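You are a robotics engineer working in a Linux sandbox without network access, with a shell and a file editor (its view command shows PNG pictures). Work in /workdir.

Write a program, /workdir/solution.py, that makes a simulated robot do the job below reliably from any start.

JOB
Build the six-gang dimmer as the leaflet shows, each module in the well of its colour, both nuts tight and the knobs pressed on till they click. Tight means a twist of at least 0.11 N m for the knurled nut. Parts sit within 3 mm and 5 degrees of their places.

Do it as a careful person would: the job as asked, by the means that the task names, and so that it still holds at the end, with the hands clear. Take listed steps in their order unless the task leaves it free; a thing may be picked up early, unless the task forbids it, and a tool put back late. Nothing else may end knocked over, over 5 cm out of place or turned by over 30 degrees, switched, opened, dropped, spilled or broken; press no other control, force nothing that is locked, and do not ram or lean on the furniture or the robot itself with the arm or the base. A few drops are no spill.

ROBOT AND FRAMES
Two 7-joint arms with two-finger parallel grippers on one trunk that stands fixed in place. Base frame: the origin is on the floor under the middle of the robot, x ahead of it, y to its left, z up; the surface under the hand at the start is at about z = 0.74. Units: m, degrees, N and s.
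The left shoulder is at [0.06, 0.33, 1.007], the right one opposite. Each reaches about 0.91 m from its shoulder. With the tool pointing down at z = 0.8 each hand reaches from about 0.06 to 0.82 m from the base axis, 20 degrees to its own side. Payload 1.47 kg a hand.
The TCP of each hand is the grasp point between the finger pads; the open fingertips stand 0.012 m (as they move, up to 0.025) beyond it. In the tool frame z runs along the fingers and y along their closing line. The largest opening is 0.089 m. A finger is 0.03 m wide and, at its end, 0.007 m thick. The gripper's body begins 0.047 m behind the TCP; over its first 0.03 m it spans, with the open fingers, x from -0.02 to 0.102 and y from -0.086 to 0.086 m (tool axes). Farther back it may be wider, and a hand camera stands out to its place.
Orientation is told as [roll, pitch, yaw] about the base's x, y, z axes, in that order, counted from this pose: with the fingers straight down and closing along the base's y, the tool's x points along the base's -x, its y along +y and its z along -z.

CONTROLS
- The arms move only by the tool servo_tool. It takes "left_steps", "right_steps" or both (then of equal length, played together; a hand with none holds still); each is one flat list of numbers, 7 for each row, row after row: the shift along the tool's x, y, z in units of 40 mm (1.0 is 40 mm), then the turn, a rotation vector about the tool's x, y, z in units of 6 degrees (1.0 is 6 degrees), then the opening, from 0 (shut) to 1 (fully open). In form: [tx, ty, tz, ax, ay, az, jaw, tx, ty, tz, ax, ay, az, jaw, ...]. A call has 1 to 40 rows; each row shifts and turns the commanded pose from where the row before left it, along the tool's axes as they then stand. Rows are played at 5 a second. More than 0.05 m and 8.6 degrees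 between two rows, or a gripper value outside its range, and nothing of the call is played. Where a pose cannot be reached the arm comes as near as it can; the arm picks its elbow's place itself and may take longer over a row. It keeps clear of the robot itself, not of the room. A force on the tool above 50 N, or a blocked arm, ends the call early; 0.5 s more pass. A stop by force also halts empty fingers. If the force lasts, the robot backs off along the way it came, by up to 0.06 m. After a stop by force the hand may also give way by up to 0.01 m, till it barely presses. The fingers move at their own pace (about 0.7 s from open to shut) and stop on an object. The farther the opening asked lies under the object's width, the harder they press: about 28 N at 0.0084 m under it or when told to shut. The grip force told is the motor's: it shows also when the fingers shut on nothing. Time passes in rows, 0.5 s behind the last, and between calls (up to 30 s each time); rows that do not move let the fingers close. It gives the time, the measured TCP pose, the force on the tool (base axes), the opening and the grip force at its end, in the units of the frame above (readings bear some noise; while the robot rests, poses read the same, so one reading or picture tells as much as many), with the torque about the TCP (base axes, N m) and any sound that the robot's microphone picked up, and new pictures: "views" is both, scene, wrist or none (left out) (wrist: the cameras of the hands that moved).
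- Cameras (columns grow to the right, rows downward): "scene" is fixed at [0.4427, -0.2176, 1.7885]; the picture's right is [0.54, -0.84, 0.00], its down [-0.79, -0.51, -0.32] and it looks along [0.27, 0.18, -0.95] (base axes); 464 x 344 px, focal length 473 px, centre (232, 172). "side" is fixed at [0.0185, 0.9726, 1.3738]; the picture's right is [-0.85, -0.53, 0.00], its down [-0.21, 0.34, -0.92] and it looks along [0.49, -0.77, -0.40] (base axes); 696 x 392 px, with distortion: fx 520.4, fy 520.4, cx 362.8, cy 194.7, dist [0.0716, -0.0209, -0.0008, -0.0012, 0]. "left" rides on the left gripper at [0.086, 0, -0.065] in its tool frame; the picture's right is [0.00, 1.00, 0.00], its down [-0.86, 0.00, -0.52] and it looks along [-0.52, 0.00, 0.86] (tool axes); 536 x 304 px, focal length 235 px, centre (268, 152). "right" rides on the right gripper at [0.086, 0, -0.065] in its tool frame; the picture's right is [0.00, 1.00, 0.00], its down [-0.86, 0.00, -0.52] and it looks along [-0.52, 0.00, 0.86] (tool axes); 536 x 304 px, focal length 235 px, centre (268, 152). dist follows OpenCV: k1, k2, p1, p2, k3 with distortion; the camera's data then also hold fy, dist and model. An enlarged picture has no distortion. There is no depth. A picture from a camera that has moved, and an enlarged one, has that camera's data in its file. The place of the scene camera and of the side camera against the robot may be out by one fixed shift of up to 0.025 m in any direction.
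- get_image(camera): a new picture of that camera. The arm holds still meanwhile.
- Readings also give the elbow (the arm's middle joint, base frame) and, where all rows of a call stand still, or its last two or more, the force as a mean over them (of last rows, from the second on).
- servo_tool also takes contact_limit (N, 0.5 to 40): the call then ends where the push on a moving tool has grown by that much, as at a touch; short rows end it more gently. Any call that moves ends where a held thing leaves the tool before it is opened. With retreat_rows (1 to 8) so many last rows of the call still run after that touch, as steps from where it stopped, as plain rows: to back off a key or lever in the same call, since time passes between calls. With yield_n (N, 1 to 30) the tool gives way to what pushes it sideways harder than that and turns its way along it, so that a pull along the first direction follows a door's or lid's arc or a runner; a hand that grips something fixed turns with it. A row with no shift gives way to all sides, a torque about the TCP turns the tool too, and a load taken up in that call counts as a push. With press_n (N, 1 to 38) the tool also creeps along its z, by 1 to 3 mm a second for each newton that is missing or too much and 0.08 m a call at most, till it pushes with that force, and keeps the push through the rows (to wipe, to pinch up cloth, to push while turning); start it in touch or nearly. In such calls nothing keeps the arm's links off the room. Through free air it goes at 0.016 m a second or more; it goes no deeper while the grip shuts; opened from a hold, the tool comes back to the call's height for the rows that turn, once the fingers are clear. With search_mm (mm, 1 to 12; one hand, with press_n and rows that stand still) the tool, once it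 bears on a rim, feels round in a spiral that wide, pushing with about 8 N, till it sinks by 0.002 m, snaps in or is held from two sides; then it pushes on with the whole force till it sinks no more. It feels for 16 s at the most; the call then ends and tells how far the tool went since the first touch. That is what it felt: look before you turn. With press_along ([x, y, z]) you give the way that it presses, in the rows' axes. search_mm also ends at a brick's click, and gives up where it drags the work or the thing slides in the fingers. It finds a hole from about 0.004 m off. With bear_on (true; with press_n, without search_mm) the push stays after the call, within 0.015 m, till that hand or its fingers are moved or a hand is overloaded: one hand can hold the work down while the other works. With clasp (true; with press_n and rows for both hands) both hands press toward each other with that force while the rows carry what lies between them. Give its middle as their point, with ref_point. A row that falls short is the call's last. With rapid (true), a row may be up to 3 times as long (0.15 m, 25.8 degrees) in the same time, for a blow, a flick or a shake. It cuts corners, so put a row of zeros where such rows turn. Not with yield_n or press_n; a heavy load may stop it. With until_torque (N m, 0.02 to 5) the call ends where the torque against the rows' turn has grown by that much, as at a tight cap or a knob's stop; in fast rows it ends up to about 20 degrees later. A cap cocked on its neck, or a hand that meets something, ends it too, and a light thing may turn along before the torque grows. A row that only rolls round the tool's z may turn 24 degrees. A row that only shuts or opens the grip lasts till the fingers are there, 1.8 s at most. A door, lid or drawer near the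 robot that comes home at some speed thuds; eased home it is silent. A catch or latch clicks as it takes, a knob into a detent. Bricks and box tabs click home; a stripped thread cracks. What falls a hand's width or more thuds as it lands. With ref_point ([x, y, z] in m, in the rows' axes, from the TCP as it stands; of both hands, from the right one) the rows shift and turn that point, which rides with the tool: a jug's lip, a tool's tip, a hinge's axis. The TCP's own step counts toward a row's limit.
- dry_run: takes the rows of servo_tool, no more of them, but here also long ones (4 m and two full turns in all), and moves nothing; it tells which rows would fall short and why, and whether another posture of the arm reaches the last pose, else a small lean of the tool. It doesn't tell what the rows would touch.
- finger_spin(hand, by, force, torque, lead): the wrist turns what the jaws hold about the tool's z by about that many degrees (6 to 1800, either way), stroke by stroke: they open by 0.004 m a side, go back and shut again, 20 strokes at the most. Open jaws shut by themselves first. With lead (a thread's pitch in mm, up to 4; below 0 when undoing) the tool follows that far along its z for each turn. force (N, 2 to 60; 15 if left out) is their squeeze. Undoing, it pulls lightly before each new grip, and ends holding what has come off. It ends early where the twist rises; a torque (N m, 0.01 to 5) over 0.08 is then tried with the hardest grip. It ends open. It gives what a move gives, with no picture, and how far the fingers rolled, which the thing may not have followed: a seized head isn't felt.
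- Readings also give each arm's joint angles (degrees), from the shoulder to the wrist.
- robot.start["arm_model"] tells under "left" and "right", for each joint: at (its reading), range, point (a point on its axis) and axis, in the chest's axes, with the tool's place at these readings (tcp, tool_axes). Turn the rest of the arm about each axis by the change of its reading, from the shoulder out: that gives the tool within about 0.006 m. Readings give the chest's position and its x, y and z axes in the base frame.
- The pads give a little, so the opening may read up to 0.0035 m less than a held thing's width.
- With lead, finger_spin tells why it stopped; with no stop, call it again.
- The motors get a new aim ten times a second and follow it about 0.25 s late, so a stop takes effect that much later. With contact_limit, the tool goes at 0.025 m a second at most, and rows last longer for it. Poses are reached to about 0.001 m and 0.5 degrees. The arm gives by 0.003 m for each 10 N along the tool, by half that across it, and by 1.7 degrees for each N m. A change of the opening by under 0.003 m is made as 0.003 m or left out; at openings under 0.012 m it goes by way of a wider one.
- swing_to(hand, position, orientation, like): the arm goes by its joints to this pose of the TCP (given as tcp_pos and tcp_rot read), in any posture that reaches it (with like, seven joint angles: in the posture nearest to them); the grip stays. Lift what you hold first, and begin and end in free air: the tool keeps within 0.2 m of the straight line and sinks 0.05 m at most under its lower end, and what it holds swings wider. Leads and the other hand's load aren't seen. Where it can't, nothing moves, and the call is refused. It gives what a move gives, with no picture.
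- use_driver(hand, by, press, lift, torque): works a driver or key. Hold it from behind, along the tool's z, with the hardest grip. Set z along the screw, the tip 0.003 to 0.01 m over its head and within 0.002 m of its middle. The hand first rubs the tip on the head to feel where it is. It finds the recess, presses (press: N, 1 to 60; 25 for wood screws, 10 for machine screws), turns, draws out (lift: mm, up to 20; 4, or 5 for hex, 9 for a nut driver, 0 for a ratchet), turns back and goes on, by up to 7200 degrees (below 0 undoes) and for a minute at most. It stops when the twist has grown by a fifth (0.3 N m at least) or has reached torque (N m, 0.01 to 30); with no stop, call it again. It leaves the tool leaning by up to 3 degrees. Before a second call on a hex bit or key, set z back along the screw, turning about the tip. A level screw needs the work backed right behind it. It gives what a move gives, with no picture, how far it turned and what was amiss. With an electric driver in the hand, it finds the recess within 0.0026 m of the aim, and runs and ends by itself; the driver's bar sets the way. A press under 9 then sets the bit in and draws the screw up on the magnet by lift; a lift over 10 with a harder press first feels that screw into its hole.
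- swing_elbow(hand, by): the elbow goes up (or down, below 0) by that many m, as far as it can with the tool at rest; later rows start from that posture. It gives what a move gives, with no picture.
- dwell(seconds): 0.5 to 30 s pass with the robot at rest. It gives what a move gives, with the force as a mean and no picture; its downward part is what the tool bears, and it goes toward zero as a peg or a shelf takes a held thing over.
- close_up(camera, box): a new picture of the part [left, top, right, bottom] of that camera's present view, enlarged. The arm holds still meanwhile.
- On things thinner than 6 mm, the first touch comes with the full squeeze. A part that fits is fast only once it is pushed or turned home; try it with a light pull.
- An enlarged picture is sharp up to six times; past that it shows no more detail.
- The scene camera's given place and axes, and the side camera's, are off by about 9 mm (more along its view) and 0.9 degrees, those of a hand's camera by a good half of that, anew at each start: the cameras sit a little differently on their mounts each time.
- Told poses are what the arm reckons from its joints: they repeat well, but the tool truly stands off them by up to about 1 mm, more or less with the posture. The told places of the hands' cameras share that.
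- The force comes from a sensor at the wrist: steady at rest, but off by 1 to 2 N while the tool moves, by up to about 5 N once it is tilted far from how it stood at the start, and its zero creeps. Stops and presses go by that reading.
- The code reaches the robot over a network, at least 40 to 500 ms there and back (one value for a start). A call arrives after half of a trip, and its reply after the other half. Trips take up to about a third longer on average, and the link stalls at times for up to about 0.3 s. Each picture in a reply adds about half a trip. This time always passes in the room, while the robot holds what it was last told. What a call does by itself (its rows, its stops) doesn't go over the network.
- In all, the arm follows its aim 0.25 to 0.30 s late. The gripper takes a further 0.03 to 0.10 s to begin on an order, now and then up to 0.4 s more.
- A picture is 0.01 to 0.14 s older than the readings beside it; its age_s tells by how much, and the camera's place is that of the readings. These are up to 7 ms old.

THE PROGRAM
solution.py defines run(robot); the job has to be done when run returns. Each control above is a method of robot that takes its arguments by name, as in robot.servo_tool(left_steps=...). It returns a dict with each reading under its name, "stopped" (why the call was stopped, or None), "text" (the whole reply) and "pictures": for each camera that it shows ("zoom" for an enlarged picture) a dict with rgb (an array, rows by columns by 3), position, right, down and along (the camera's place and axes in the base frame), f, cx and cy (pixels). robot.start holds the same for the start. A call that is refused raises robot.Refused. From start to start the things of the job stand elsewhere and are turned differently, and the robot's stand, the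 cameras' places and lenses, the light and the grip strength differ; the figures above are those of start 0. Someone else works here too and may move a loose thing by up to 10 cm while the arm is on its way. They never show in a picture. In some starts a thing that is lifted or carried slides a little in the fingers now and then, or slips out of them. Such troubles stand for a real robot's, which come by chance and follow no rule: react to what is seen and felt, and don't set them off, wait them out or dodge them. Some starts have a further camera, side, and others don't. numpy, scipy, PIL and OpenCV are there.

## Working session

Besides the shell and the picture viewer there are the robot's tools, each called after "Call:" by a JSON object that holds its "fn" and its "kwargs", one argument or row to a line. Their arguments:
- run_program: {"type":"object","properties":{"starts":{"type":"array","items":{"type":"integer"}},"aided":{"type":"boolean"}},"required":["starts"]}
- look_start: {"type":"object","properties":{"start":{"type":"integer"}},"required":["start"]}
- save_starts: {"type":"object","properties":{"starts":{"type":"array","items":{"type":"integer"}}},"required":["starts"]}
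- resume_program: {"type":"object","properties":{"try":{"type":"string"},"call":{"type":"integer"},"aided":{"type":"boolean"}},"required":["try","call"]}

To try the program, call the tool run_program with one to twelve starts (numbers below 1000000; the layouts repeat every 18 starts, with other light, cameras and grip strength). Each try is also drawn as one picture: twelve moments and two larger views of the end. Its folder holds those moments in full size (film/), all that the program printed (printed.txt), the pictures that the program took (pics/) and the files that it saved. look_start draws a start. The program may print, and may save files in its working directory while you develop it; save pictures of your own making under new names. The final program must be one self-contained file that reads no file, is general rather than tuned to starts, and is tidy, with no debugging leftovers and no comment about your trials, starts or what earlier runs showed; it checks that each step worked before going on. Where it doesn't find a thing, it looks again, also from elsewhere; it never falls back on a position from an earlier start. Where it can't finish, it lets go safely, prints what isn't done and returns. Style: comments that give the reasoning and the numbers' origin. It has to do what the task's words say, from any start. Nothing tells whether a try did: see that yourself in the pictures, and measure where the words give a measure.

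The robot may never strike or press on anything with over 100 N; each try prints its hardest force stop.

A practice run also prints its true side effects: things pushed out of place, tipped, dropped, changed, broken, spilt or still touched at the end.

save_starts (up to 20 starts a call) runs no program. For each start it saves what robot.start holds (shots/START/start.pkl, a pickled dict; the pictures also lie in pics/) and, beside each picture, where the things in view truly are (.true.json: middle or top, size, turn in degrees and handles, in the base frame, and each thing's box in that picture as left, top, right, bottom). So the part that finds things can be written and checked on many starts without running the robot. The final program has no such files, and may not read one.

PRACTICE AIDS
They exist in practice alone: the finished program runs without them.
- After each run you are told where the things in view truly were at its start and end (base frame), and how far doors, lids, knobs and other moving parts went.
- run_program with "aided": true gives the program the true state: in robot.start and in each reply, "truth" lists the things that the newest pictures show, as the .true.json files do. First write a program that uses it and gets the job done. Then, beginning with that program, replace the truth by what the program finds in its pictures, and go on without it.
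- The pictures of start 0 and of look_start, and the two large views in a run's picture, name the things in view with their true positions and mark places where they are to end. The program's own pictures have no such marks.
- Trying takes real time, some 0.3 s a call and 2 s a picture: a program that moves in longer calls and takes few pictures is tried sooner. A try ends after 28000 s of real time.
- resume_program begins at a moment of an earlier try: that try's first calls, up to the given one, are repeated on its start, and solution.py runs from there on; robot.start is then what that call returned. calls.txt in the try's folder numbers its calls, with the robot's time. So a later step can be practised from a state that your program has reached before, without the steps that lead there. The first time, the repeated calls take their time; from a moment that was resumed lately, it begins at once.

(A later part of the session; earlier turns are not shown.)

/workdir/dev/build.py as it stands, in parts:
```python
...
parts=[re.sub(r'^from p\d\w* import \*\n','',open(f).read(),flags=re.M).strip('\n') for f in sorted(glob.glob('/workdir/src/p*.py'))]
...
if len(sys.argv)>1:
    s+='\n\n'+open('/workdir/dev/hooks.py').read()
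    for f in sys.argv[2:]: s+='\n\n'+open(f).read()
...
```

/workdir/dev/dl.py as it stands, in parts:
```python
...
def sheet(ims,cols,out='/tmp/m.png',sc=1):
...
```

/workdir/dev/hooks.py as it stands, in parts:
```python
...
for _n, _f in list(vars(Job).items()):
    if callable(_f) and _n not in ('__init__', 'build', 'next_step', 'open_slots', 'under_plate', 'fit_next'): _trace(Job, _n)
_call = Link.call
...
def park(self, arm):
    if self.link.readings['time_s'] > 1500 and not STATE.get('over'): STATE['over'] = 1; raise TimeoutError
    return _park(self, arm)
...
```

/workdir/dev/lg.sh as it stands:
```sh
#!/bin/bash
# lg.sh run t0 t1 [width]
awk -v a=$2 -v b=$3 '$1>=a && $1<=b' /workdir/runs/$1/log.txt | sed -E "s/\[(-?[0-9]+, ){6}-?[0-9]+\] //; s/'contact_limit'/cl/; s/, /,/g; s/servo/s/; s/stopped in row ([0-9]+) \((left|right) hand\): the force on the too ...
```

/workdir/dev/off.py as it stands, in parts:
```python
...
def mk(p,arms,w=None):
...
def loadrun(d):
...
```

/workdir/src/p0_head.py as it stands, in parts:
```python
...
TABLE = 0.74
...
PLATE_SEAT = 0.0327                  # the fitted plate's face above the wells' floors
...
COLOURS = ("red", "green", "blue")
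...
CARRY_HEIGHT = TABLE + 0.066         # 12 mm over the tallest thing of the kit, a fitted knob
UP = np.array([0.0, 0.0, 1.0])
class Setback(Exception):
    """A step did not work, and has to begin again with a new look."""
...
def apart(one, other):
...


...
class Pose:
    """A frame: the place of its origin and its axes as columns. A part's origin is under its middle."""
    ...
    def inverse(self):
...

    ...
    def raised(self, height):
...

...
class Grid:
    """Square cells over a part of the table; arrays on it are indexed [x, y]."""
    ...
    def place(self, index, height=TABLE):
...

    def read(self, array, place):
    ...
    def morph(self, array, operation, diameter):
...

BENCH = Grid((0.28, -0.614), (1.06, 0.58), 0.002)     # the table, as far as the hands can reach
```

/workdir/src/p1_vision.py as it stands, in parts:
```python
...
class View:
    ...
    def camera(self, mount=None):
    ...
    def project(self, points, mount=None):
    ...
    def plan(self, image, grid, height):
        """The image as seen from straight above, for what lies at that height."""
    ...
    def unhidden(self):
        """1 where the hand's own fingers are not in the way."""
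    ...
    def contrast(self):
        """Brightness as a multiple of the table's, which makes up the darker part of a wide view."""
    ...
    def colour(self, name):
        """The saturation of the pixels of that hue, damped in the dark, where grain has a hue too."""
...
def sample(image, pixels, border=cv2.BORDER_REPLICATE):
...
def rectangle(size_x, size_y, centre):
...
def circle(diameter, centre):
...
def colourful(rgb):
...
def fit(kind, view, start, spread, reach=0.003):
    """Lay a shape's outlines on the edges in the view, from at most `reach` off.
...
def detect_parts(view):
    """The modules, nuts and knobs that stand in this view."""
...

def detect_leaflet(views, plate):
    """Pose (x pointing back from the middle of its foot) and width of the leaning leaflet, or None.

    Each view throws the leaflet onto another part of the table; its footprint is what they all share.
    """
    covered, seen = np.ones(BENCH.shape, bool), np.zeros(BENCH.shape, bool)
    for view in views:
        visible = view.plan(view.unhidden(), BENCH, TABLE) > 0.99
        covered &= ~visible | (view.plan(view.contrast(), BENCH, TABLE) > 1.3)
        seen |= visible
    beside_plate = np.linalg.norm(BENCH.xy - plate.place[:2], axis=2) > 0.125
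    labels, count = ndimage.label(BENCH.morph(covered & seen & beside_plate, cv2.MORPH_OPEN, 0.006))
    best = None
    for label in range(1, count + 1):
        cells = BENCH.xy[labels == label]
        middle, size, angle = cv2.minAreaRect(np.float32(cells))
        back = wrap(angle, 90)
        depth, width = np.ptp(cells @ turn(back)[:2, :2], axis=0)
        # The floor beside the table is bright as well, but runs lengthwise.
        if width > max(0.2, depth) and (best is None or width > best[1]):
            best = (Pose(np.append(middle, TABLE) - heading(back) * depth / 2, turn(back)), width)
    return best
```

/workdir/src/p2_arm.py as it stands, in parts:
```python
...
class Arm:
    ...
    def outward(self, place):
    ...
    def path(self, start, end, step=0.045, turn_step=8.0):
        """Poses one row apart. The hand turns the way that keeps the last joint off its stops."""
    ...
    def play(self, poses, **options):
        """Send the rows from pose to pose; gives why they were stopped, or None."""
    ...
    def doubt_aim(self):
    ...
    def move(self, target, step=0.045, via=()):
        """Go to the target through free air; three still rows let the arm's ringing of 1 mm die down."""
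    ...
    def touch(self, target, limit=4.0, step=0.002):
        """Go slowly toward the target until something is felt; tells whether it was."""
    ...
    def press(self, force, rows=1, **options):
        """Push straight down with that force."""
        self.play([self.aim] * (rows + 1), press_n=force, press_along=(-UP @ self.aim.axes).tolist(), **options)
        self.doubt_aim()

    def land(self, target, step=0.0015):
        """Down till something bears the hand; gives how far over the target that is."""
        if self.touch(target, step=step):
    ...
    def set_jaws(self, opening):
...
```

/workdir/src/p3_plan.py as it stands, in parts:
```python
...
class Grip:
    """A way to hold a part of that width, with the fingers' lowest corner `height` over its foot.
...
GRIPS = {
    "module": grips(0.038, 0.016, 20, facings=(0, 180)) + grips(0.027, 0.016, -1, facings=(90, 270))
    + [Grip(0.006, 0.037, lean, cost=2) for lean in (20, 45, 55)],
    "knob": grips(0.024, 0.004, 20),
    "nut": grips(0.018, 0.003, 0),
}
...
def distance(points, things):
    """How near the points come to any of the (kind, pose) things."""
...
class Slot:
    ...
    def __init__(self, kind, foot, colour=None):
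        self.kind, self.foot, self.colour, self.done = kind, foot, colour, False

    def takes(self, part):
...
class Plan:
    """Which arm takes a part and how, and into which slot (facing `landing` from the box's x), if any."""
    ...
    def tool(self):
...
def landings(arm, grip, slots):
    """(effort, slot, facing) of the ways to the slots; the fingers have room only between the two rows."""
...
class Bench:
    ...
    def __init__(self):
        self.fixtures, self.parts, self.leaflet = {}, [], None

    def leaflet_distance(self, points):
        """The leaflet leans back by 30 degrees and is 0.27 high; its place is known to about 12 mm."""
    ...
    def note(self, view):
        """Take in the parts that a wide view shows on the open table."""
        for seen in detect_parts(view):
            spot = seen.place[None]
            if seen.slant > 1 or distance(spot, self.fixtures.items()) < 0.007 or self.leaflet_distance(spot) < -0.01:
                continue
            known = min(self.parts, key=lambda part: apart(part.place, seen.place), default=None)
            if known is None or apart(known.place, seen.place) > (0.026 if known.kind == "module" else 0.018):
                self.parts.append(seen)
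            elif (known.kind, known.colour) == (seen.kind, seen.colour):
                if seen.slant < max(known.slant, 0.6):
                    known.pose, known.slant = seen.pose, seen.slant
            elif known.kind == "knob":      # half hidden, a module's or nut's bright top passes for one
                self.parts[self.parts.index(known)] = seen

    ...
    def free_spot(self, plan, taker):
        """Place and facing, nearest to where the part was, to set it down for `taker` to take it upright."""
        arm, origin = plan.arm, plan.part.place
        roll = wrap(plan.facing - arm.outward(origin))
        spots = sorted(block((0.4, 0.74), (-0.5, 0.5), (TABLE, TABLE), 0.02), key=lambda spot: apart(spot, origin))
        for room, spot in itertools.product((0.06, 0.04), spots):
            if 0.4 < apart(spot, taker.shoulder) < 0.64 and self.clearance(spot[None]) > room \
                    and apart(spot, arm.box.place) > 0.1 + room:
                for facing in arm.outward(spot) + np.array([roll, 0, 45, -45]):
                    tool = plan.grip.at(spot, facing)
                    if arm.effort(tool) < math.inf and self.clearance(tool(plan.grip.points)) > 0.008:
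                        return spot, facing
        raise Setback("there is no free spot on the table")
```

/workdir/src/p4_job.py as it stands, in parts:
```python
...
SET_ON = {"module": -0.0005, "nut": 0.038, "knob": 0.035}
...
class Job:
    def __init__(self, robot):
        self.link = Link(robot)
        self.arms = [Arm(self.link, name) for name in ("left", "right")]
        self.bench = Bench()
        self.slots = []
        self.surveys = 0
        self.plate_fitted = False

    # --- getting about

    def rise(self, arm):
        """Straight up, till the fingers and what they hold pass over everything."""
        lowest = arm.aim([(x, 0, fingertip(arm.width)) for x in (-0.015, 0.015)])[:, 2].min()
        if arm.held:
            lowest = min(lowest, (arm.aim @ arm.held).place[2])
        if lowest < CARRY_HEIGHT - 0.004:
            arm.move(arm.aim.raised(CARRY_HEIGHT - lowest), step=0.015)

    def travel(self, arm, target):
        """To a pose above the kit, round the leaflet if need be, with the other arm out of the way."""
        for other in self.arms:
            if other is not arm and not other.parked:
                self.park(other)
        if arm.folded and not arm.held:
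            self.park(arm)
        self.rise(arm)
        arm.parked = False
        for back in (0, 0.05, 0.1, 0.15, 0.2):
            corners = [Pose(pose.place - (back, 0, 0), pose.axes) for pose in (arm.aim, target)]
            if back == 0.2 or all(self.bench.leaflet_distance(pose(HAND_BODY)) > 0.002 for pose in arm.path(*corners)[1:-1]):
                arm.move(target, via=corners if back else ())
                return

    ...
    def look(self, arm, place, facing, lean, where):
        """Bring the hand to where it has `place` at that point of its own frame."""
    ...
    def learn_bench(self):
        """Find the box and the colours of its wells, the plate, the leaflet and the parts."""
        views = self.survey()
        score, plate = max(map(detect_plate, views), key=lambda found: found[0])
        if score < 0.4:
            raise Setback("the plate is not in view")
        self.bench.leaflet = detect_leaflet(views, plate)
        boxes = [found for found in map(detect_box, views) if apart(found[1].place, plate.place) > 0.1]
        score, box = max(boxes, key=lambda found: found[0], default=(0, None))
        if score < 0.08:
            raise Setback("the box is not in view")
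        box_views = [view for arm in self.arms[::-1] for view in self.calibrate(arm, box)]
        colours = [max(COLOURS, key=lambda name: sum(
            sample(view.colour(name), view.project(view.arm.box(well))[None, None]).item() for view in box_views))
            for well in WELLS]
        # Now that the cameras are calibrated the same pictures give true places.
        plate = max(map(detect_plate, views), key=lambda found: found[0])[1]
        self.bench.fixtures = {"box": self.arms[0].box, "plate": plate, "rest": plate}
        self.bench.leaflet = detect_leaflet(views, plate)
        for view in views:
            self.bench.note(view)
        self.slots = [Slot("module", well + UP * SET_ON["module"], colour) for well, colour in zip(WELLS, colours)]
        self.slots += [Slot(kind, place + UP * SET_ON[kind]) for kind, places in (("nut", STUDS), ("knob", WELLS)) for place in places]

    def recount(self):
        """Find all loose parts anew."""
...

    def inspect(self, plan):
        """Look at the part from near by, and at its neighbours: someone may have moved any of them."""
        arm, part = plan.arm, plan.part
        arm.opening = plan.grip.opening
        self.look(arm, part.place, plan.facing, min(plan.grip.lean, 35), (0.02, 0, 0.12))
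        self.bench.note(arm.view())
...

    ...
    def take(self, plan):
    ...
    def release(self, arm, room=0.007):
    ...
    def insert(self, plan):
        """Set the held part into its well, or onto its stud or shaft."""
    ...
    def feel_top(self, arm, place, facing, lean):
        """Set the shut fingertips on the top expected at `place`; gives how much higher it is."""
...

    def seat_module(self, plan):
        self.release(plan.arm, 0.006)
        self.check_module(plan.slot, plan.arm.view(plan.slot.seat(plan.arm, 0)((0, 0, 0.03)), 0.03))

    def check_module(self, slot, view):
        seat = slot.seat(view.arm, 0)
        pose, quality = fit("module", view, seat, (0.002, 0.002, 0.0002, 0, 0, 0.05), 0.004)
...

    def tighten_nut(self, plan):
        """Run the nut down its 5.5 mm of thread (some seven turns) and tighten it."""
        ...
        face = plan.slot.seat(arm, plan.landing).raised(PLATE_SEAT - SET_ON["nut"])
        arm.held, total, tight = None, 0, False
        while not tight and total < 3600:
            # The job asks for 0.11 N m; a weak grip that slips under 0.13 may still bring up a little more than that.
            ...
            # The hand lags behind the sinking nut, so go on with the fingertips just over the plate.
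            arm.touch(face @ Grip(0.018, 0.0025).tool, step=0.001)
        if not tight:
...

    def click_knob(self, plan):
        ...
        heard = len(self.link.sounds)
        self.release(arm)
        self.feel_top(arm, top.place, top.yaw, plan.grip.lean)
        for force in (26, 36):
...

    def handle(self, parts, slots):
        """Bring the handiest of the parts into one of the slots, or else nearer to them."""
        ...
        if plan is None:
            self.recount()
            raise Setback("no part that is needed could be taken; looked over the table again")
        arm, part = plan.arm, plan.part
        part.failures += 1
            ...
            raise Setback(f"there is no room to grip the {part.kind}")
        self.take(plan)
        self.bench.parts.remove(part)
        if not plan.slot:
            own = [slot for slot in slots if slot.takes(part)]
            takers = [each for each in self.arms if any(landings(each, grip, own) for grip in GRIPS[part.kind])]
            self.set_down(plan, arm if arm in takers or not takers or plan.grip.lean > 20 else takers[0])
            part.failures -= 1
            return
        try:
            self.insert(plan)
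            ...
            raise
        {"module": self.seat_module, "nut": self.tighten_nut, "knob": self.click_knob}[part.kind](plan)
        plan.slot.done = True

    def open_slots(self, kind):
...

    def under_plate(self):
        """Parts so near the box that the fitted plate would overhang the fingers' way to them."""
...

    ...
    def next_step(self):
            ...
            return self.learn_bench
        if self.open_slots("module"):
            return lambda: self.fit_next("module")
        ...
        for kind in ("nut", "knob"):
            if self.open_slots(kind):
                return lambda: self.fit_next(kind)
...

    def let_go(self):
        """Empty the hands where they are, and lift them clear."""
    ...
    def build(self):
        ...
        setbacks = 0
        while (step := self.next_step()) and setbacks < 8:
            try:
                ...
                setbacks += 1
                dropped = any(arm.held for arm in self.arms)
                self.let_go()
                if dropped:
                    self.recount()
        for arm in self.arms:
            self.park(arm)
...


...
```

View /workdir/runs/024_start0/film.png

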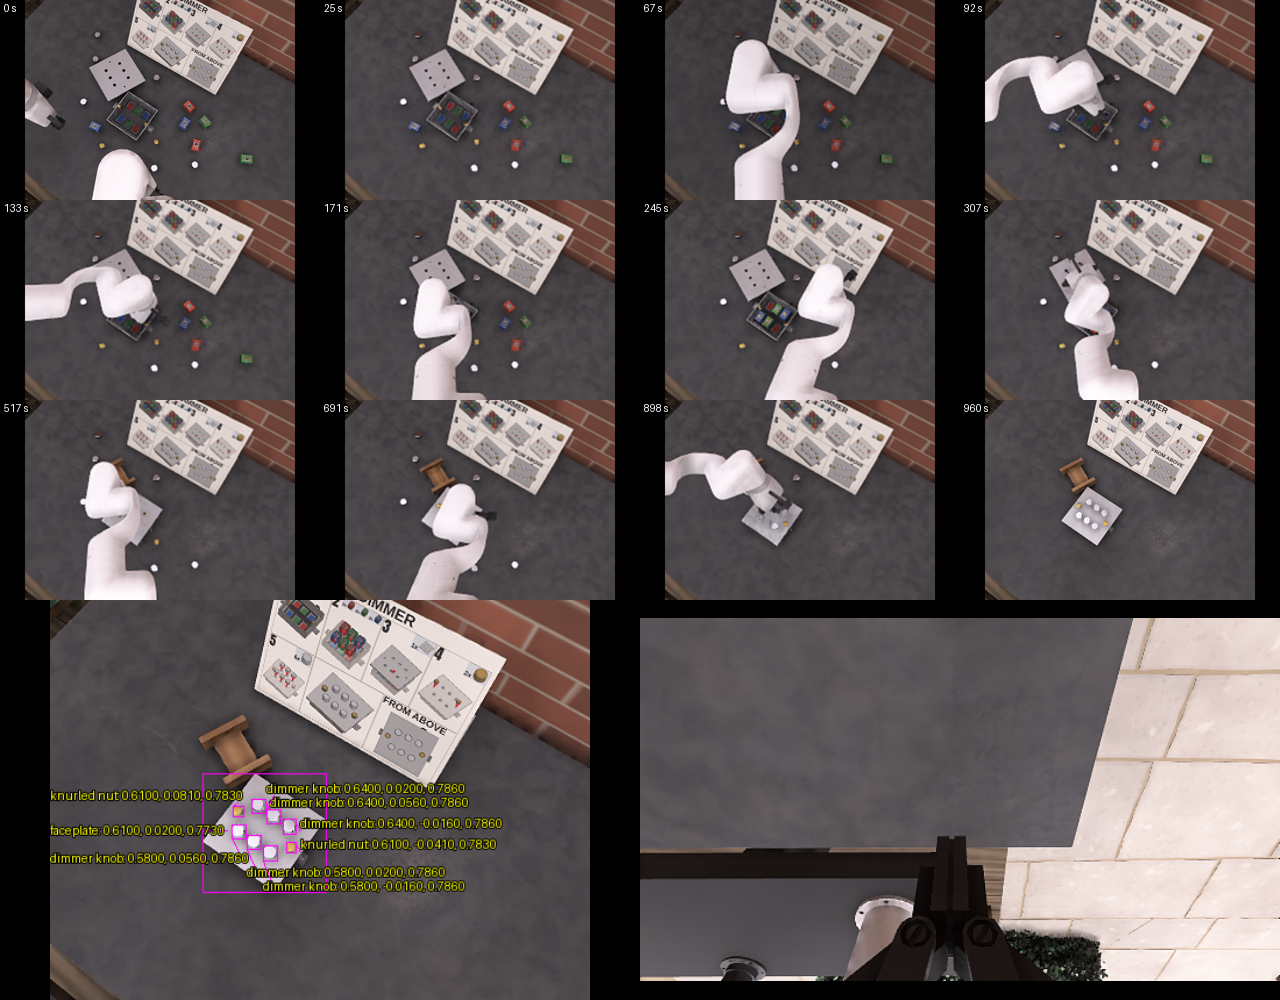

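```bash
cd /workdir; dev/lg.sh 024_start0 330 420 | cut -c1-175; dev/lg.sh 024_start0 760 812 | cut -c1-200
```

```text
 331.5 look/travel #174 r s 11 [446.7,35.9,859.5] [0.2,-0.1,-135.1] F [0.1,-0.3,-0.1] w 29.6 
 331.5 handle/inspect FIT 60 nut q 0.95 [458.0,48.8,740.0] yaw 0.0 d [0.2,0.1,0.0] [0.0,0.0,0.0]
 331.5 handle PLAN right nut None [458.0,48.8] lean 0 w 0.018 facing 45 cost 3.6 clear 23.9 [61.0,0.0] 0
 333.6 take/travel #177 r s 4 [457.9,48.4,833.1] [0.2,-0.1,-135.1] F [0.1,-0.5,-0.2] w 29.6 
 337.7 handle/take #178 r s 17 {cl: 5} [457.3,49.2,767.4] [0.2,-0.1,-135.1] F [0.0,-0.3,-0.1] w 29.6 
 338.9 handle/take #179 r s 2 [457.7,48.7,767.8] [0.0,0.0,-135.1] F [-0.3,-0.4,0.1] w 17.5 
 338.9 take/see_held FIT 61 nut q 0.78 [457.6,47.9,740.0] yaw 44.9 d [-0.9,-0.5,0.0] [0.0,0.0,0.0]
 341.5 travel/rise #181 r s 8 [457.4,48.4,832.9] [0.0,0.0,-135.1] F [0.1,-0.4,-0.2] w 17.5 
 344.0 insert/travel #182 r s 9 [610.2,80.4,833.6] [0.2,0.0,-89.6] F [0.0,-0.5,-0.4] w 17.5 
 344.0 insert/see_held FIT 62 nut q 0.83 [610.9,79.1,805.7] yaw 90.4 d [-1.6,-0.6,-0.1] [0.0,0.0,0.0]
 345.9 handle/insert #184 r s 5 [609.9,64.1,821.1] [0.2,0.0,-89.6] F [0.1,-0.4,-0.3] w 17.5 
 349.6 handle/insert #185 r s 15 {cl: 4.0} [610.0,64.4,804.2] [0.1,-0.1,-89.6] F [0.2,-0.2,-0.1] w 17.5 ["TOUCH 15
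 350.9 handle/insert #186 r s 3 {'press_n': 5} [610.3,64.7,804.1] [0.2,0.0,-89.6] F [-1.7,-1.9,5.5] w 17.5 
 352.8 handle/insert #187 r s 6 [609.6,64.3,814.0] [0.2,0.0,-89.6] F [0.1,-0.3,-0.5] w 17.5 
 354.3 handle/insert #188 r s 4 [610.6,64.8,817.7] [0.1,-0.1,-89.6] F [0.1,-0.4,-0.3] w 17.5 
 355.7 handle/insert #189 r s 4 [609.5,79.7,817.4] [0.0,0.0,-89.7] F [0.2,-0.5,-0.2] w 17.5 
 358.0 handle/insert #190 r s 8 {cl: 4.0} [609.7,81.5,808.9] [0.0,0.1,-89.6] F [-0.8,2.1,0.5] w 17.5 ["TOUCH 8
 359.2 handle/insert #191 r s 3 {'press_n': 5} [609.8,81.5,808.8] [-0.1,0.2,-89.6] F [-3.8,0.6,6.0] w 17.5 
 378.1 handle/tighten_nut #192 r finge 0 {'by': 360,'force': 15,'torque': 0.13,'lead': 0.8} [608.9,81.2,807.5] [0.2,-0.5,90.6] F [-0.3,-0.4,0.0] w 27.6 ['fingers rolled: 360.0
 380.8 handle/tighten_nut #193 r s 9 [609.3,81.9,808.3] [0.4,-0.7,-89.7] F [0.1,-0.4,0.1] w 27.6 
 382.2 handle/tighten_nut #194 r s 4 {cl: 4.0} [610.1,80.9,805.3] [0.1,-0.3,-89.8] F [-0.1,-0.6,0.0] w 27.6 
 764.0 handle/take #269 r s 17 {cl: 5} [500.6,-156.7,769.0] [0.2,0.0,-164.7] F [0.1,-0.5,0.7] w 36.0 
 765.2 handle/take #270 r s 2 [500.6,-156.7,768.9] [0.2,0.0,-164.7] F [0.2,-0.4,0.5] w 23.1 
 765.2 take/see_held FIT 73 knob q 0.98 [500.0,-157.8,739.9] yaw 15.3 d [-0.5,-0.8,-0.1] [0.0,0.0,0.0]
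 767.8 travel/rise #272 r s 8 [500.9,-156.9,835.2] [0.2,0.0,-164.7] F [0.3,-0.5,0.1] w 23.1 
 771.0 insert/travel #273 r s 13 [581.0,19.2,834.7] [0.1,-0.1,-89.6] F [0.3,-0.5,0.2] w 23.1 
 771.0 insert/see_held FIT 74 knob q 0.94 [582.1,17.8,805.6] yaw 90.4 d [-1.0,-1.1,-0.2] [0.0,0.0,0.0]
 772.8 handle/insert #275 r s 4 {cl: 4.0} [581.1,19.1,822.1] [0.1,-0.1,-89.7] F [0.2,-0.4,0.2] w 23.1 
 776.0 handle/insert #276 r s 13 {cl: 4.0} [580.5,20.2,808.3] [0.1,0.0,-89.6] F [-0.6,0.5,1.4] w 23.1 ["TOUCH 13
 777.4 handle/insert #277 r s 3 {'press_n': 5} [580.6,20.4,808.2] [0.1,0.0,-89.6] F [-2.6,0.0,5.6] w 23.1 
 779.1 click_knob/release #278 r s 2 [580.5,20.3,808.2] [0.1,-0.1,-89.6] F [0.2,-0.4,0.4] w 30.4 
 780.7 release/rise #279 r s 5 [580.3,19.2,827.9] [0.1,-0.1,-89.7] F [0.3,-0.5,0.4] w 30.4 
 782.2 click_knob/feel_top #280 r s 4 [581.0,18.5,832.8] [0.1,-0.1,-89.7] F [0.4,-0.4,0.3] w 0.0 
 783.3 click_knob/feel_top #281 r s 2 [581.0,18.5,832.8] [0.1,-0.1,-89.7] F [0.2,-0.4,0.4] w 0.0 
 786.1 click_knob/feel_top #282 r s 13 {cl: 3} [580.9,18.3,820.1] [0.1,-0.1,-89.7] F [0.4,-0.5,0.9] w 0.0 ["TOUCH 11
 788.4 handle/click_knob #283 r s 8 {'press_n': 26} [581.5,20.0,818.7] [0.3,-0.1,-89.6] F [-10.3,-8.2,25.8] w 0.0 ['heard: snap']
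 788.4 handle PLAN left knob None [550.0,212.0] lean 0 w 0.024 facing 345 cost 1.1 clear 54.7 [-35.6,30.0] 180
 790.0 park/rise #284 r s 4 [581.1,19.5,818.9] [0.2,0.0,-89.6] F [-3.0,-1.8,9.3] w 0.0 
 791.4 park/rise #285 r s 4 [581.3,19.3,823.7] [0.1,-0.1,-89.7] F [0.3,-0.5,0.5] w 0.0 
 792.9 park/rise #286 r s 4 [581.5,19.6,830.4] [0.1,-0.1,-89.7] F [0.4,-0.4,0.4] w 0.0 
 794.6 travel/park #287 r s 5 [581.8,19.6,910.7] [0.1,-0.1,-89.7] F [0.3,-0.5,0.3] w 0.0 
 797.3 travel/park #288 r swing 0 [420.7,-449.7,1000.0] [0.0,0.2,179.9] F [0.4,-0.4,0.4] w 0.0 
 801.0 look/travel #289 l s 11 [529.9,216.9,859.7] [0.0,-0.5,165.0] F [-0.2,0.3,-0.2] w 36.0 
 801.0 handle/inspect FIT 76 knob q 0.80 [550.8,213.0,740.0] yaw 0.0 d [-1.2,1.0,0.0] [0.0,0.0,0.0]
 801.0 handle PLAN left knob None [550.8,213.0] lean 0 w 0.024 facing 345 cost 3.6 clear 55.7 [-35.6,30.0] 180
 803.1 take/travel #292 l s 4 [550.0,212.9,834.3] [0.0,-0.4,164.9] F [-0.4,0.2,-0.3] w 36.0 
 807.1 handle/take #293 l s 17 {cl: 5} [549.8,212.8,767.7] [0.0,-0.4,164.9] F [-0.4,0.4,0.0] w 36.0 
 808.4 handle/take #294 l s 2 [550.0,212.7,767.9] [0.0,-0.4,164.9] F [-0.3,0.2,0.0] w 23.1 
 808.4 take/see_held FIT 77 knob q 0.90 [549.7,212.7,739.9] yaw -15.1 d [-1.1,-0.1,-0.1] [0.0,0.0,0.0]
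 811.0 travel/rise #296 l s 8 [550.3,213.2,833.4] [0.0,-0.4,164.9] F [0.0,0.4,-0.3] w 23.1 
```

```bash
cd /workdir; grep PARTS runs/024_start8/log.txt | sed -n '1p;3p;8p' | cut -c1-700; python - <<'E'
import sys; sys.path.insert(0,'/workdir/dev')
from off import *
D,arms=loadrun('024_start8'); ims=[]
for i,p in enumerate(D['pics']):
    if p['f']>240 or p['time']>420: continue
    v=mk(p,arms); im=p['rgb'].copy(); F=[q for q in detect_parts(v) if q.place[1]<-0.5 and q.slant<1]
    for q in F: cv2.circle(im,tuple(np.int32(v.project(q.place))),8,(0,255,255),1)
    if F: print(i,p['tag'],len(F)); ims.append(im)
sheet(ims[:2],2,sc=1.2)
E
```

```text
 102.2 handle PARTS [('mg', 518.0, 110.0), ('mb', 621.0, -147.0), ('k', 574.0, -20.0), ('mr', 769.0, 156.0), ('mr', 901.0, -220.0), ('mb', 692.0, -8.0), ('n', 716.0, 124.0), ('n', 806.0, -44.0), ('k', 760.0, 218.0), ('k', 864.0, 350.0), ('mg', 720.0, 64.0), ('k', 684.0, 236.0), ('k', 652.0, -352.0), ('k', 714.0, -274.0), ('mr', 643.0, -558.0)]
 144.2 handle PARTS [('mg', 518.0, 110.0), ('mb', 621.0, -147.0), ('k', 574.0, -20.0), ('mr', 769.0, 156.0), ('mr', 901.0, -220.0), ('n', 716.0, 124.0), ('n', 806.0, -44.0), ('k', 760.0, 218.0), ('k', 864.0, 350.0), ('mg', 722.0, 60.0), ('k', 684.0, 236.0), ('k', 652.0, -352.0), ('k', 714.0, -274.0), ('n', 581.0, -546.0)]
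 287.9 handle PARTS [('k', 572.0, -20.0), ('mr', 901.0, -220.0), ('n', 717.0, 124.0), ('n', 806.0, -44.0), ('k', 764.0, 216.0), ('k', 864.0, 350.0), ('k', 684.0, 236.0), ('k', 652.0, -352.0), ('k', 714.0, -274.0), ('n', 581.0, -546.0), ('mg', 460.0, 60.0)]
9 learn_bench/survey 1
29 handle/inspect 1
```

View /tmp/m.png

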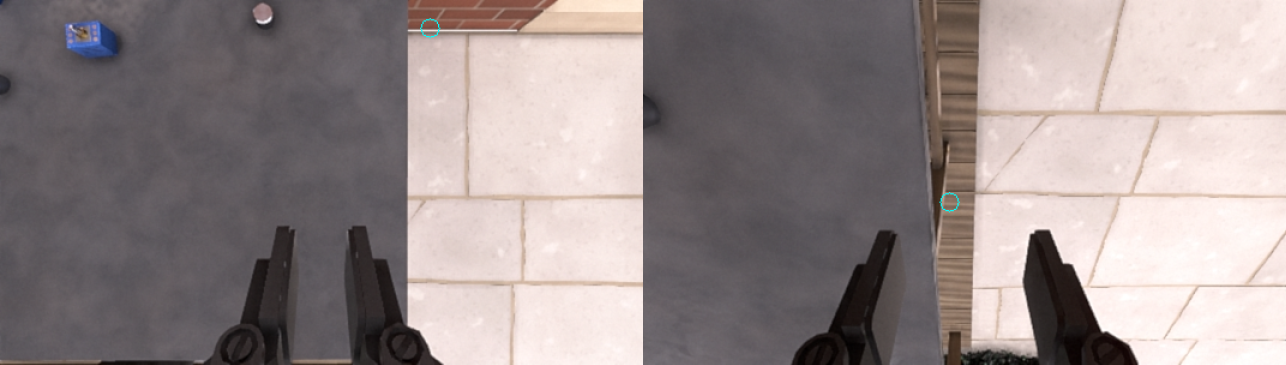

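```bash
cd /workdir; python - <<'E'
s=open('src/p1_vision.py').read()
a=s.index('def detect_leaflet(')
b=s.index('    beside_plate =')
s=s[:a]+'''def shared(views, feature):
    """The cells of the table's plane that have the feature in every view that shows them."""
    common, seen = np.ones(BENCH.shape, bool), np.zeros(BENCH.shape, bool)
    for view in views:
        visible = view.plan(view.unhidden(), BENCH, TABLE) > 0.99
        common &= ~visible | (view.plan(feature(view), BENCH, TABLE) > 0.5)
        seen |= visible
    return common & seen


def detect_table(views):
    """For each cell, how far it lies inside the table: the hull of the largest plain grey area."""
    bare = shared(views, lambda view: (abs(view.contrast() - 1) < 0.45) & (colourful(view.rgb) < 0.2))
    labels, _ = ndimage.label(BENCH.morph(bare, cv2.MORPH_OPEN, 0.02))
    cells = np.argwhere(labels == np.argmax(np.bincount(labels.ravel())[1:]) + 1)
    inside = cv2.fillConvexPoly(np.zeros(BENCH.shape, np.uint8), cv2.convexHull(np.int32(cells[:, ::-1])), 1)
    return ndimage.distance_transform_edt(inside) * BENCH.cell


def detect_leaflet(views, plate):
    """Pose (x pointing back from the middle of its foot) and width of the leaning leaflet, or None.

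    Each view throws the leaflet onto another part of the table; its footprint is what they all share.
    """
    covered = shared(views, lambda view: view.contrast() > 1.3)
'''+s[b:].replace('covered & seen & beside_plate','covered & beside_plate')
open('src/p1_vision.py','w').write(s)
E
cat > /tmp/a4.py <<'E'
import sys; sys.path.insert(0,'/workdir/dev')
from off import *
ims=[]
for r in ['024_start0','024_start2','024_start8','024_start12','022_start3','022_start16']:
    D,arms=loadrun(r); V=[mk(p,arms) for p in D['pics'] if 'learn_bench/survey' in p['tag']]
    d=detect_table(V); im=np.zeros(BENCH.shape+(3,),np.float32); best=np.full(BENCH.shape,9.)
    for v in V:
        s=np.linalg.norm(BENCH.xy-v.camera().place[:2],axis=2)+9*(v.plan(v.unhidden(),BENCH,TABLE)<.99); m=s<best; best[m]=s[m]; im[m]=v.plan(v.rgb,BENCH,TABLE)[m]
    im[(d>0)&(d<0.005)]=(0,255,255); ims.append(np.uint8(im[::-1,::-1]))
    for i,p in enumerate(D['pics']):
        if 'seat_module' in p['tag'] and p['fits']:
            v=mk(p,arms); st=Pose(*p['fits'][0]['start']); po,q=fit('module',v,st,(0.003,0.003,0.004,0.03,0.03,0.05),0.004); top=st.inverse()(po((0,0,.03)))-(0,0,.03)
            print(r[4:],i,'q%.2f'%q,top*1000,'tilt %.1f'%po.tilt,end=' | ')
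    print()
sheet(ims,3,sc=0.85)
E
python /tmp/a4.py
```

```text
start0 28 q0.96 [ 0.42 -0.48  0.53] tilt 0.1 | start0 33 q0.96 [ 0.47 -0.5   0.04] tilt 0.4 | start0 38 q0.96 [ 0.03 -0.38  0.24] tilt 0.3 | start0 43 q0.96 [ 0.19 -0.72 -0.1 ] tilt 0.3 | start0 48 q0.97 [-0.   -0.68 -0.16] tilt 0.2 | start0 53 q0.96 [ 0.35 -0.45 -0.09] tilt 0.1 | 
start2 28 q0.96 [0.22 0.12 0.25] tilt 0.6 | start2 33 q0.95 [0.67 0.81 0.43] tilt 0.2 | start2 38 q0.96 [0.29 0.24 0.35] tilt 0.2 | start2 43 q0.95 [0.25 0.36 0.42] tilt 0.2 | start2 48 q0.97 [-0.34  0.81  0.57] tilt 0.1 | start2 56 q0.95 [0.39 0.48 0.21] tilt 0.3 | 
start8 28 q0.97 [ 0.01 -0.47  0.12] tilt 0.2 | start8 35 q0.96 [-0.47  0.76  0.22] tilt 0.2 | start8 40 q0.97 [-0.21 -0.67  0.09] tilt 0.1 | start8 48 q0.95 [-0.14  0.38  0.02] tilt 0.4 | start8 56 q0.98 [-0.41 -0.06  0.01] tilt 0.2 | start8 64 q1.00 [0.19 0.28 0.48] tilt 0.3 | 
start12 40 q0.97 [1.22 0.18 0.75] tilt 0.3 | start12 45 q0.95 [ 1.   -0.67  0.69] tilt 0.2 | start12 50 q0.99 [-0.5  -2.01  0.68] tilt 0.1 | start12 55 q0.97 [-0.6  -0.91  0.69] tilt 0.2 | 
start3 27 q0.96 [-0.11 -0.16  0.23] tilt 0.3 | start3 31 q0.96 [-0.11 -0.2   0.16] tilt 0.1 | start3 47 q0.96 [-0.14 -0.08  0.07] tilt 0.4 | start3 53 q0.96 [-0.39 -0.01  0.21] tilt 0.1 | start3 57 q0.98 [0.16 0.07 0.35] tilt 0.3 | start3 61 q1.00 [0.34 0.01 0.44] tilt 0.5 | 
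start16 29 q0.96 [0.3  0.31 0.41] tilt 0.2 | start16 33 q1.00 [-0.12 -0.18  0.32] tilt 0.6 | start16 37 q0.97 [0.35 0.54 0.66] tilt 0.1 | start16 41 q0.95 [-0.25 -0.24  0.19] tilt 0.3 | 
```

View /tmp/m.png

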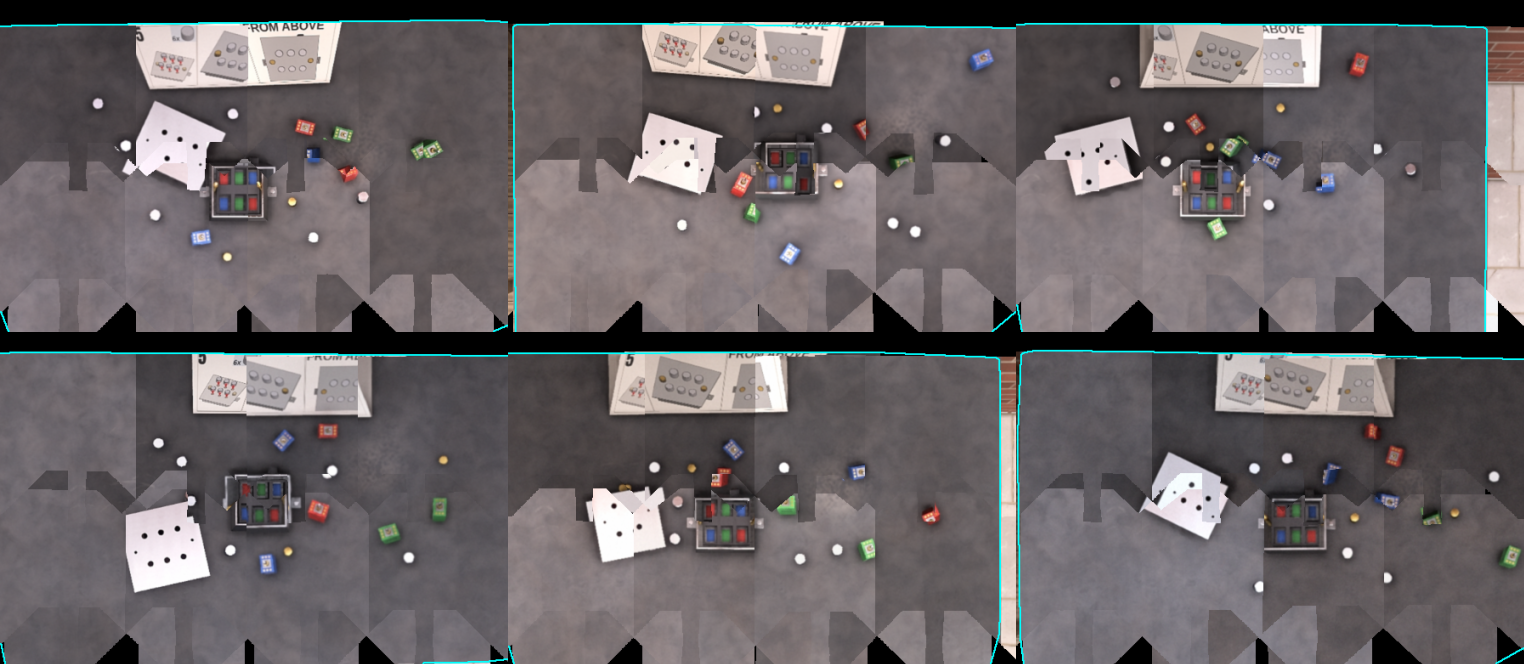

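```bash
cd /workdir; cat > dev/ed.py <<'E'
H='/workdir/src/p0_head.py'; V='/workdir/src/p1_vision.py'; A='/workdir/src/p2_arm.py'; P='/workdir/src/p3_plan.py'; J='/workdir/src/p4_job.py'
def sub(path,old,new):
    s=open(path).read(); assert s.count(old)==1,(path,old[:80],s.count(old)); open(path,'w').write(s.replace(old,new))
def between(path,start,end,new):
    s=open(path).read(); assert s.count(start)==1,(start,s.count(start)); a=s.index(start); b=s.index(end,a) if end else len(s); open(path,'w').write(s[:a]+new+s[b:])
E
python - <<'E'
import sys; sys.path.insert(0,'dev')
from ed import *
sub(H,"Grid((0.28, -0.614), (1.06, 0.58), 0.002)     #","Grid((0.28, -0.7), (1.04, 0.66), 0.002)     #")
sub(A,'''        """Push straight down with that force."""
        self.play([self.aim] * (rows + 1), press_n=force, press_along=(-UP @ self.aim.axes).tolist(), **options)
        self.doubt_aim()
''','''        """Push straight down with that force."""
        stopped = self.play([self.aim] * (rows + 1), press_n=force, press_along=(-UP @ self.aim.axes).tolist(), **options)
        self.doubt_aim()
        if not stopped:     # the push stays: the commanded pose lies 0.65 mm deeper for each newton
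            self.aim = self.aim.raised(-0.00065 * force)
''')
sub(P,'''        self.kind, self.foot, self.colour, self.done = kind, foot, colour, False
''','''        self.kind, self.foot, self.colour = kind, foot, colour
        self.filled = self.done = False       # the part is set on; it is seated, tight or clicked
''')
sub(P,"self.fixtures, self.parts, self.leaflet = {}, [], None","self.fixtures, self.parts, self.leaflet, self.table = {}, [], None, None")
sub(P,'''            if seen.slant > 1 or distance(spot, self.fixtures.items()) < 0.007 or self.leaflet_distance(spot) < -0.01:
''','''            if seen.slant > 1 or BENCH.read(self.table, seen.place) < 0.008 \\
                    or distance(spot, self.fixtures.items()) < 0.007 or self.leaflet_distance(spot) < -0.01:
''')
sub(P,"and apart(spot, arm.box.place) > 0.1 + room:","and apart(spot, arm.box.place) > 0.1 + room and BENCH.read(self.table, spot) > 0.08:")
sub(J,'''        self.bench.leaflet = detect_leaflet(views, plate)
        for view in views:''','''        self.bench.leaflet, self.bench.table = detect_leaflet(views, plate), detect_table(views)
        for view in views:''')
sub(J,'''        self.plate_fitted = False

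''','''        self.plate_fitted = False
        self.in_doubt = False         # a part has gone astray, or is not where it should be
        self.checked = set()          # the kinds whose slots were all seen to be filled

''')
between(J,'    def inspect(self, plan):','        """Look at the part','''    def sits(self, arm, slot):
        """Whether an enlarged picture shows the slot's part upright at its place."""
        seat = slot.seat(arm, 0)
        if slot.kind == "module":
            view = arm.view(seat((0, 0, 0.03)), 0.03)
            pose, quality = fit("module", view, seat, (0.003, 0.003, 0.004, 0.03, 0.03, 0.05), 0.004)
            rim = view.project(pose(rectangle(0.0225, 0.015, (0, 0, 0.03))))
            # One that is caught on the walls stands 9 mm too high, or tilted.
            return quality > 0.5 and np.linalg.norm(pose.place - seat.place) < 0.004 and pose.tilt < 4 \\
                and slot.colour == max(COLOURS, key=lambda name: sample(view.colour(name), rim[None]).sum())
        view = arm.view(seat((0, 0, 0.01)), 0.03)
        starts = [seat] if slot.kind == "knob" else [seat, seat.raised(PLATE_SEAT - SET_ON["nut"])]
        fits = [fit(slot.kind, view, start, (0.003, 0.003, 0, 0, 0, 0), 0.004) for start in starts]
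        return any(quality > 0.5 and apart(pose.place, seat.place) < 0.003 for pose, quality in fits)

    def check_slots(self, kind):
        """See which of that kind's slots hold their part; an empty one is looked at from three sides."""
        arm = min(self.arms, key=lambda arm: apart(arm.shoulder, arm.box.place) + 0.1 * arm.parked)
        empty = [slot for slot in self.slots if slot.kind == kind]
        for slot in empty:
            slot.filled = False
        arm.opening = 0.06
        for roll in (0, 90, -90):
            self.look(arm, arm.box((0, 0, 0.03)), arm.outward(arm.box.place) + roll, 0, (0.02, 0, 0.13))
            for slot in empty:
                slot.filled = self.sits(arm, slot)
            empty = [slot for slot in empty if not slot.filled]
            if not empty:
                self.checked.add(kind)
                break
        for slot in self.slots:
            slot.done = slot.filled and (slot.done or slot.kind == "module")

    def take_stock(self, kind):
        """Find out anew where every part is."""
        self.check_slots(kind)
        self.recount()
        self.in_doubt = False

    def inspect(self, plan):
''')
sub(J,'''        self.rise(arm)
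        arm.opening = 0
        arm.move(tool.raised(CARRY_HEIGHT - place[2] + 0.004))
        arm.set_jaws(0)
''','''        self.travel(arm, tool.raised(CARRY_HEIGHT - place[2] + 0.004))
        arm.set_jaws(0)
''')
between(J,'    def seat_module(','    def tighten_nut(','''    def seat_module(self, plan):
        self.release(plan.arm, 0.006)
        if not self.sits(plan.arm, plan.slot):
            raise Setback(f"no {plan.slot.colour} module is seen in its well")

''')
sub(J,'''        arm.held, total, tight = None, 0, False
''','''        low = face @ Grip(0.018, 0.0025).tool
        if not arm.held:
            arm.opening = plan.grip.opening
            self.travel(arm, low.raised(CARRY_HEIGHT - face.place[2]))
            arm.touch(low)
        arm.held, total, tight = None, 0, False
''')
sub(J,"arm.touch(face @ Grip(0.018, 0.0025).tool, step=0.001)","arm.touch(low, step=0.001)")
sub(J,'''        self.release(arm)
        self.feel_top(arm, top.place''','''        if arm.held:
            self.release(arm)
        self.feel_top(arm, top.place''')
sub(J,'''            self.recount()
            raise Setback("no part that is needed could be taken; looked over the table again")
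''','''            self.in_doubt = True
            raise Setback("no part that is needed can be taken")
''')
sub(J,'''        self.take(plan)
        self.bench.parts.remove(part)
''','''        self.take(plan)
        self.bench.parts.remove(part)
        self.in_doubt = True      # till the part is known to be in its new place
''')
sub(J,'''            part.failures -= 1
            return
''','''            part.failures, self.in_doubt = part.failures - 1, False
            return
''')
between(J,'''        {"module": self.seat_module,''','    def under_plate(','''        self.finish(plan)

    def finish(self, plan):
        """Make fast the part that is set on."""
        self.in_doubt = True
        {"module": self.seat_module, "nut": self.tighten_nut, "knob": self.click_knob}[plan.slot.kind](plan)
        plan.slot.filled = plan.slot.done = True
        self.in_doubt = False

    def fit_next(self, kind):
        """One step on with that kind of part."""
        slots = [slot for slot in self.slots if slot.kind == kind and not slot.done]
        loose = [slot for slot in slots if slot.filled]
        if self.in_doubt:
            self.take_stock(kind)
        elif not slots:
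            self.check_slots(kind)
            self.in_doubt = kind not in self.checked
        elif loose:
            plans = [Plan(effort + grip.cost, arm, None, grip, None, slot, landing) for arm in self.arms
                     for grip in GRIPS[kind] for effort, slot, landing in landings(arm, grip, loose)]
            self.finish(min(plans, key=lambda plan: plan.cost))
        else:
            self.handle([part for part in self.bench.parts if any(slot.takes(part) for slot in slots)], slots)

    def finished(self, kind):
        return kind in self.checked and all(slot.done for slot in self.slots if slot.kind == kind)

''')
sub(J,'''        if self.open_slots("module"):''','''        if not self.finished("module"):''')
sub(J,'''            if self.open_slots(kind):''','''            if not self.finished(kind):''')
sub(J,'''                dropped = any(arm.held for arm in self.arms)
                self.let_go()
                if dropped:
                    self.recount()
''','''                self.let_go()
''')
sub(J,'''setbacks < 8:''','''setbacks < 6:''')
sub('dev/hooks.py',"'open_slots', 'under_plate', 'fit_next'","'finished', 'under_plate', 'fit_next', 'finish'")
sub('dev/hooks.py',"> 1500 and","> 1700 and")
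E
python - <<'E'
s=open('/workdir/dev/mock.py').read()
s=s.replace("    robot=Robot(); job=M.Job(robot)","    M.detect_table=lambda v:np.ones(M.BENCH.shape); M.Job.sits=lambda self,arm,slot:any(t.kind==slot.kind and M.apart(t.place,slot.seat(arm,0).place)<0.005 for t in things)\n    robot=Robot(); job=M.Job(robot)")
open('/workdir/dev/mock.py','w').write(s)
E
python dev/build.py; timeout 900 python dev/mock.py 0 5 2>&1 | tail; python dev/build.py dev
```

```text
1306 lines
The dimmer is built.
0 t 786 calls 275 stretch 0.633
The dimmer is built.
5 t 863 calls 309 stretch 0.629
1380 lines
```

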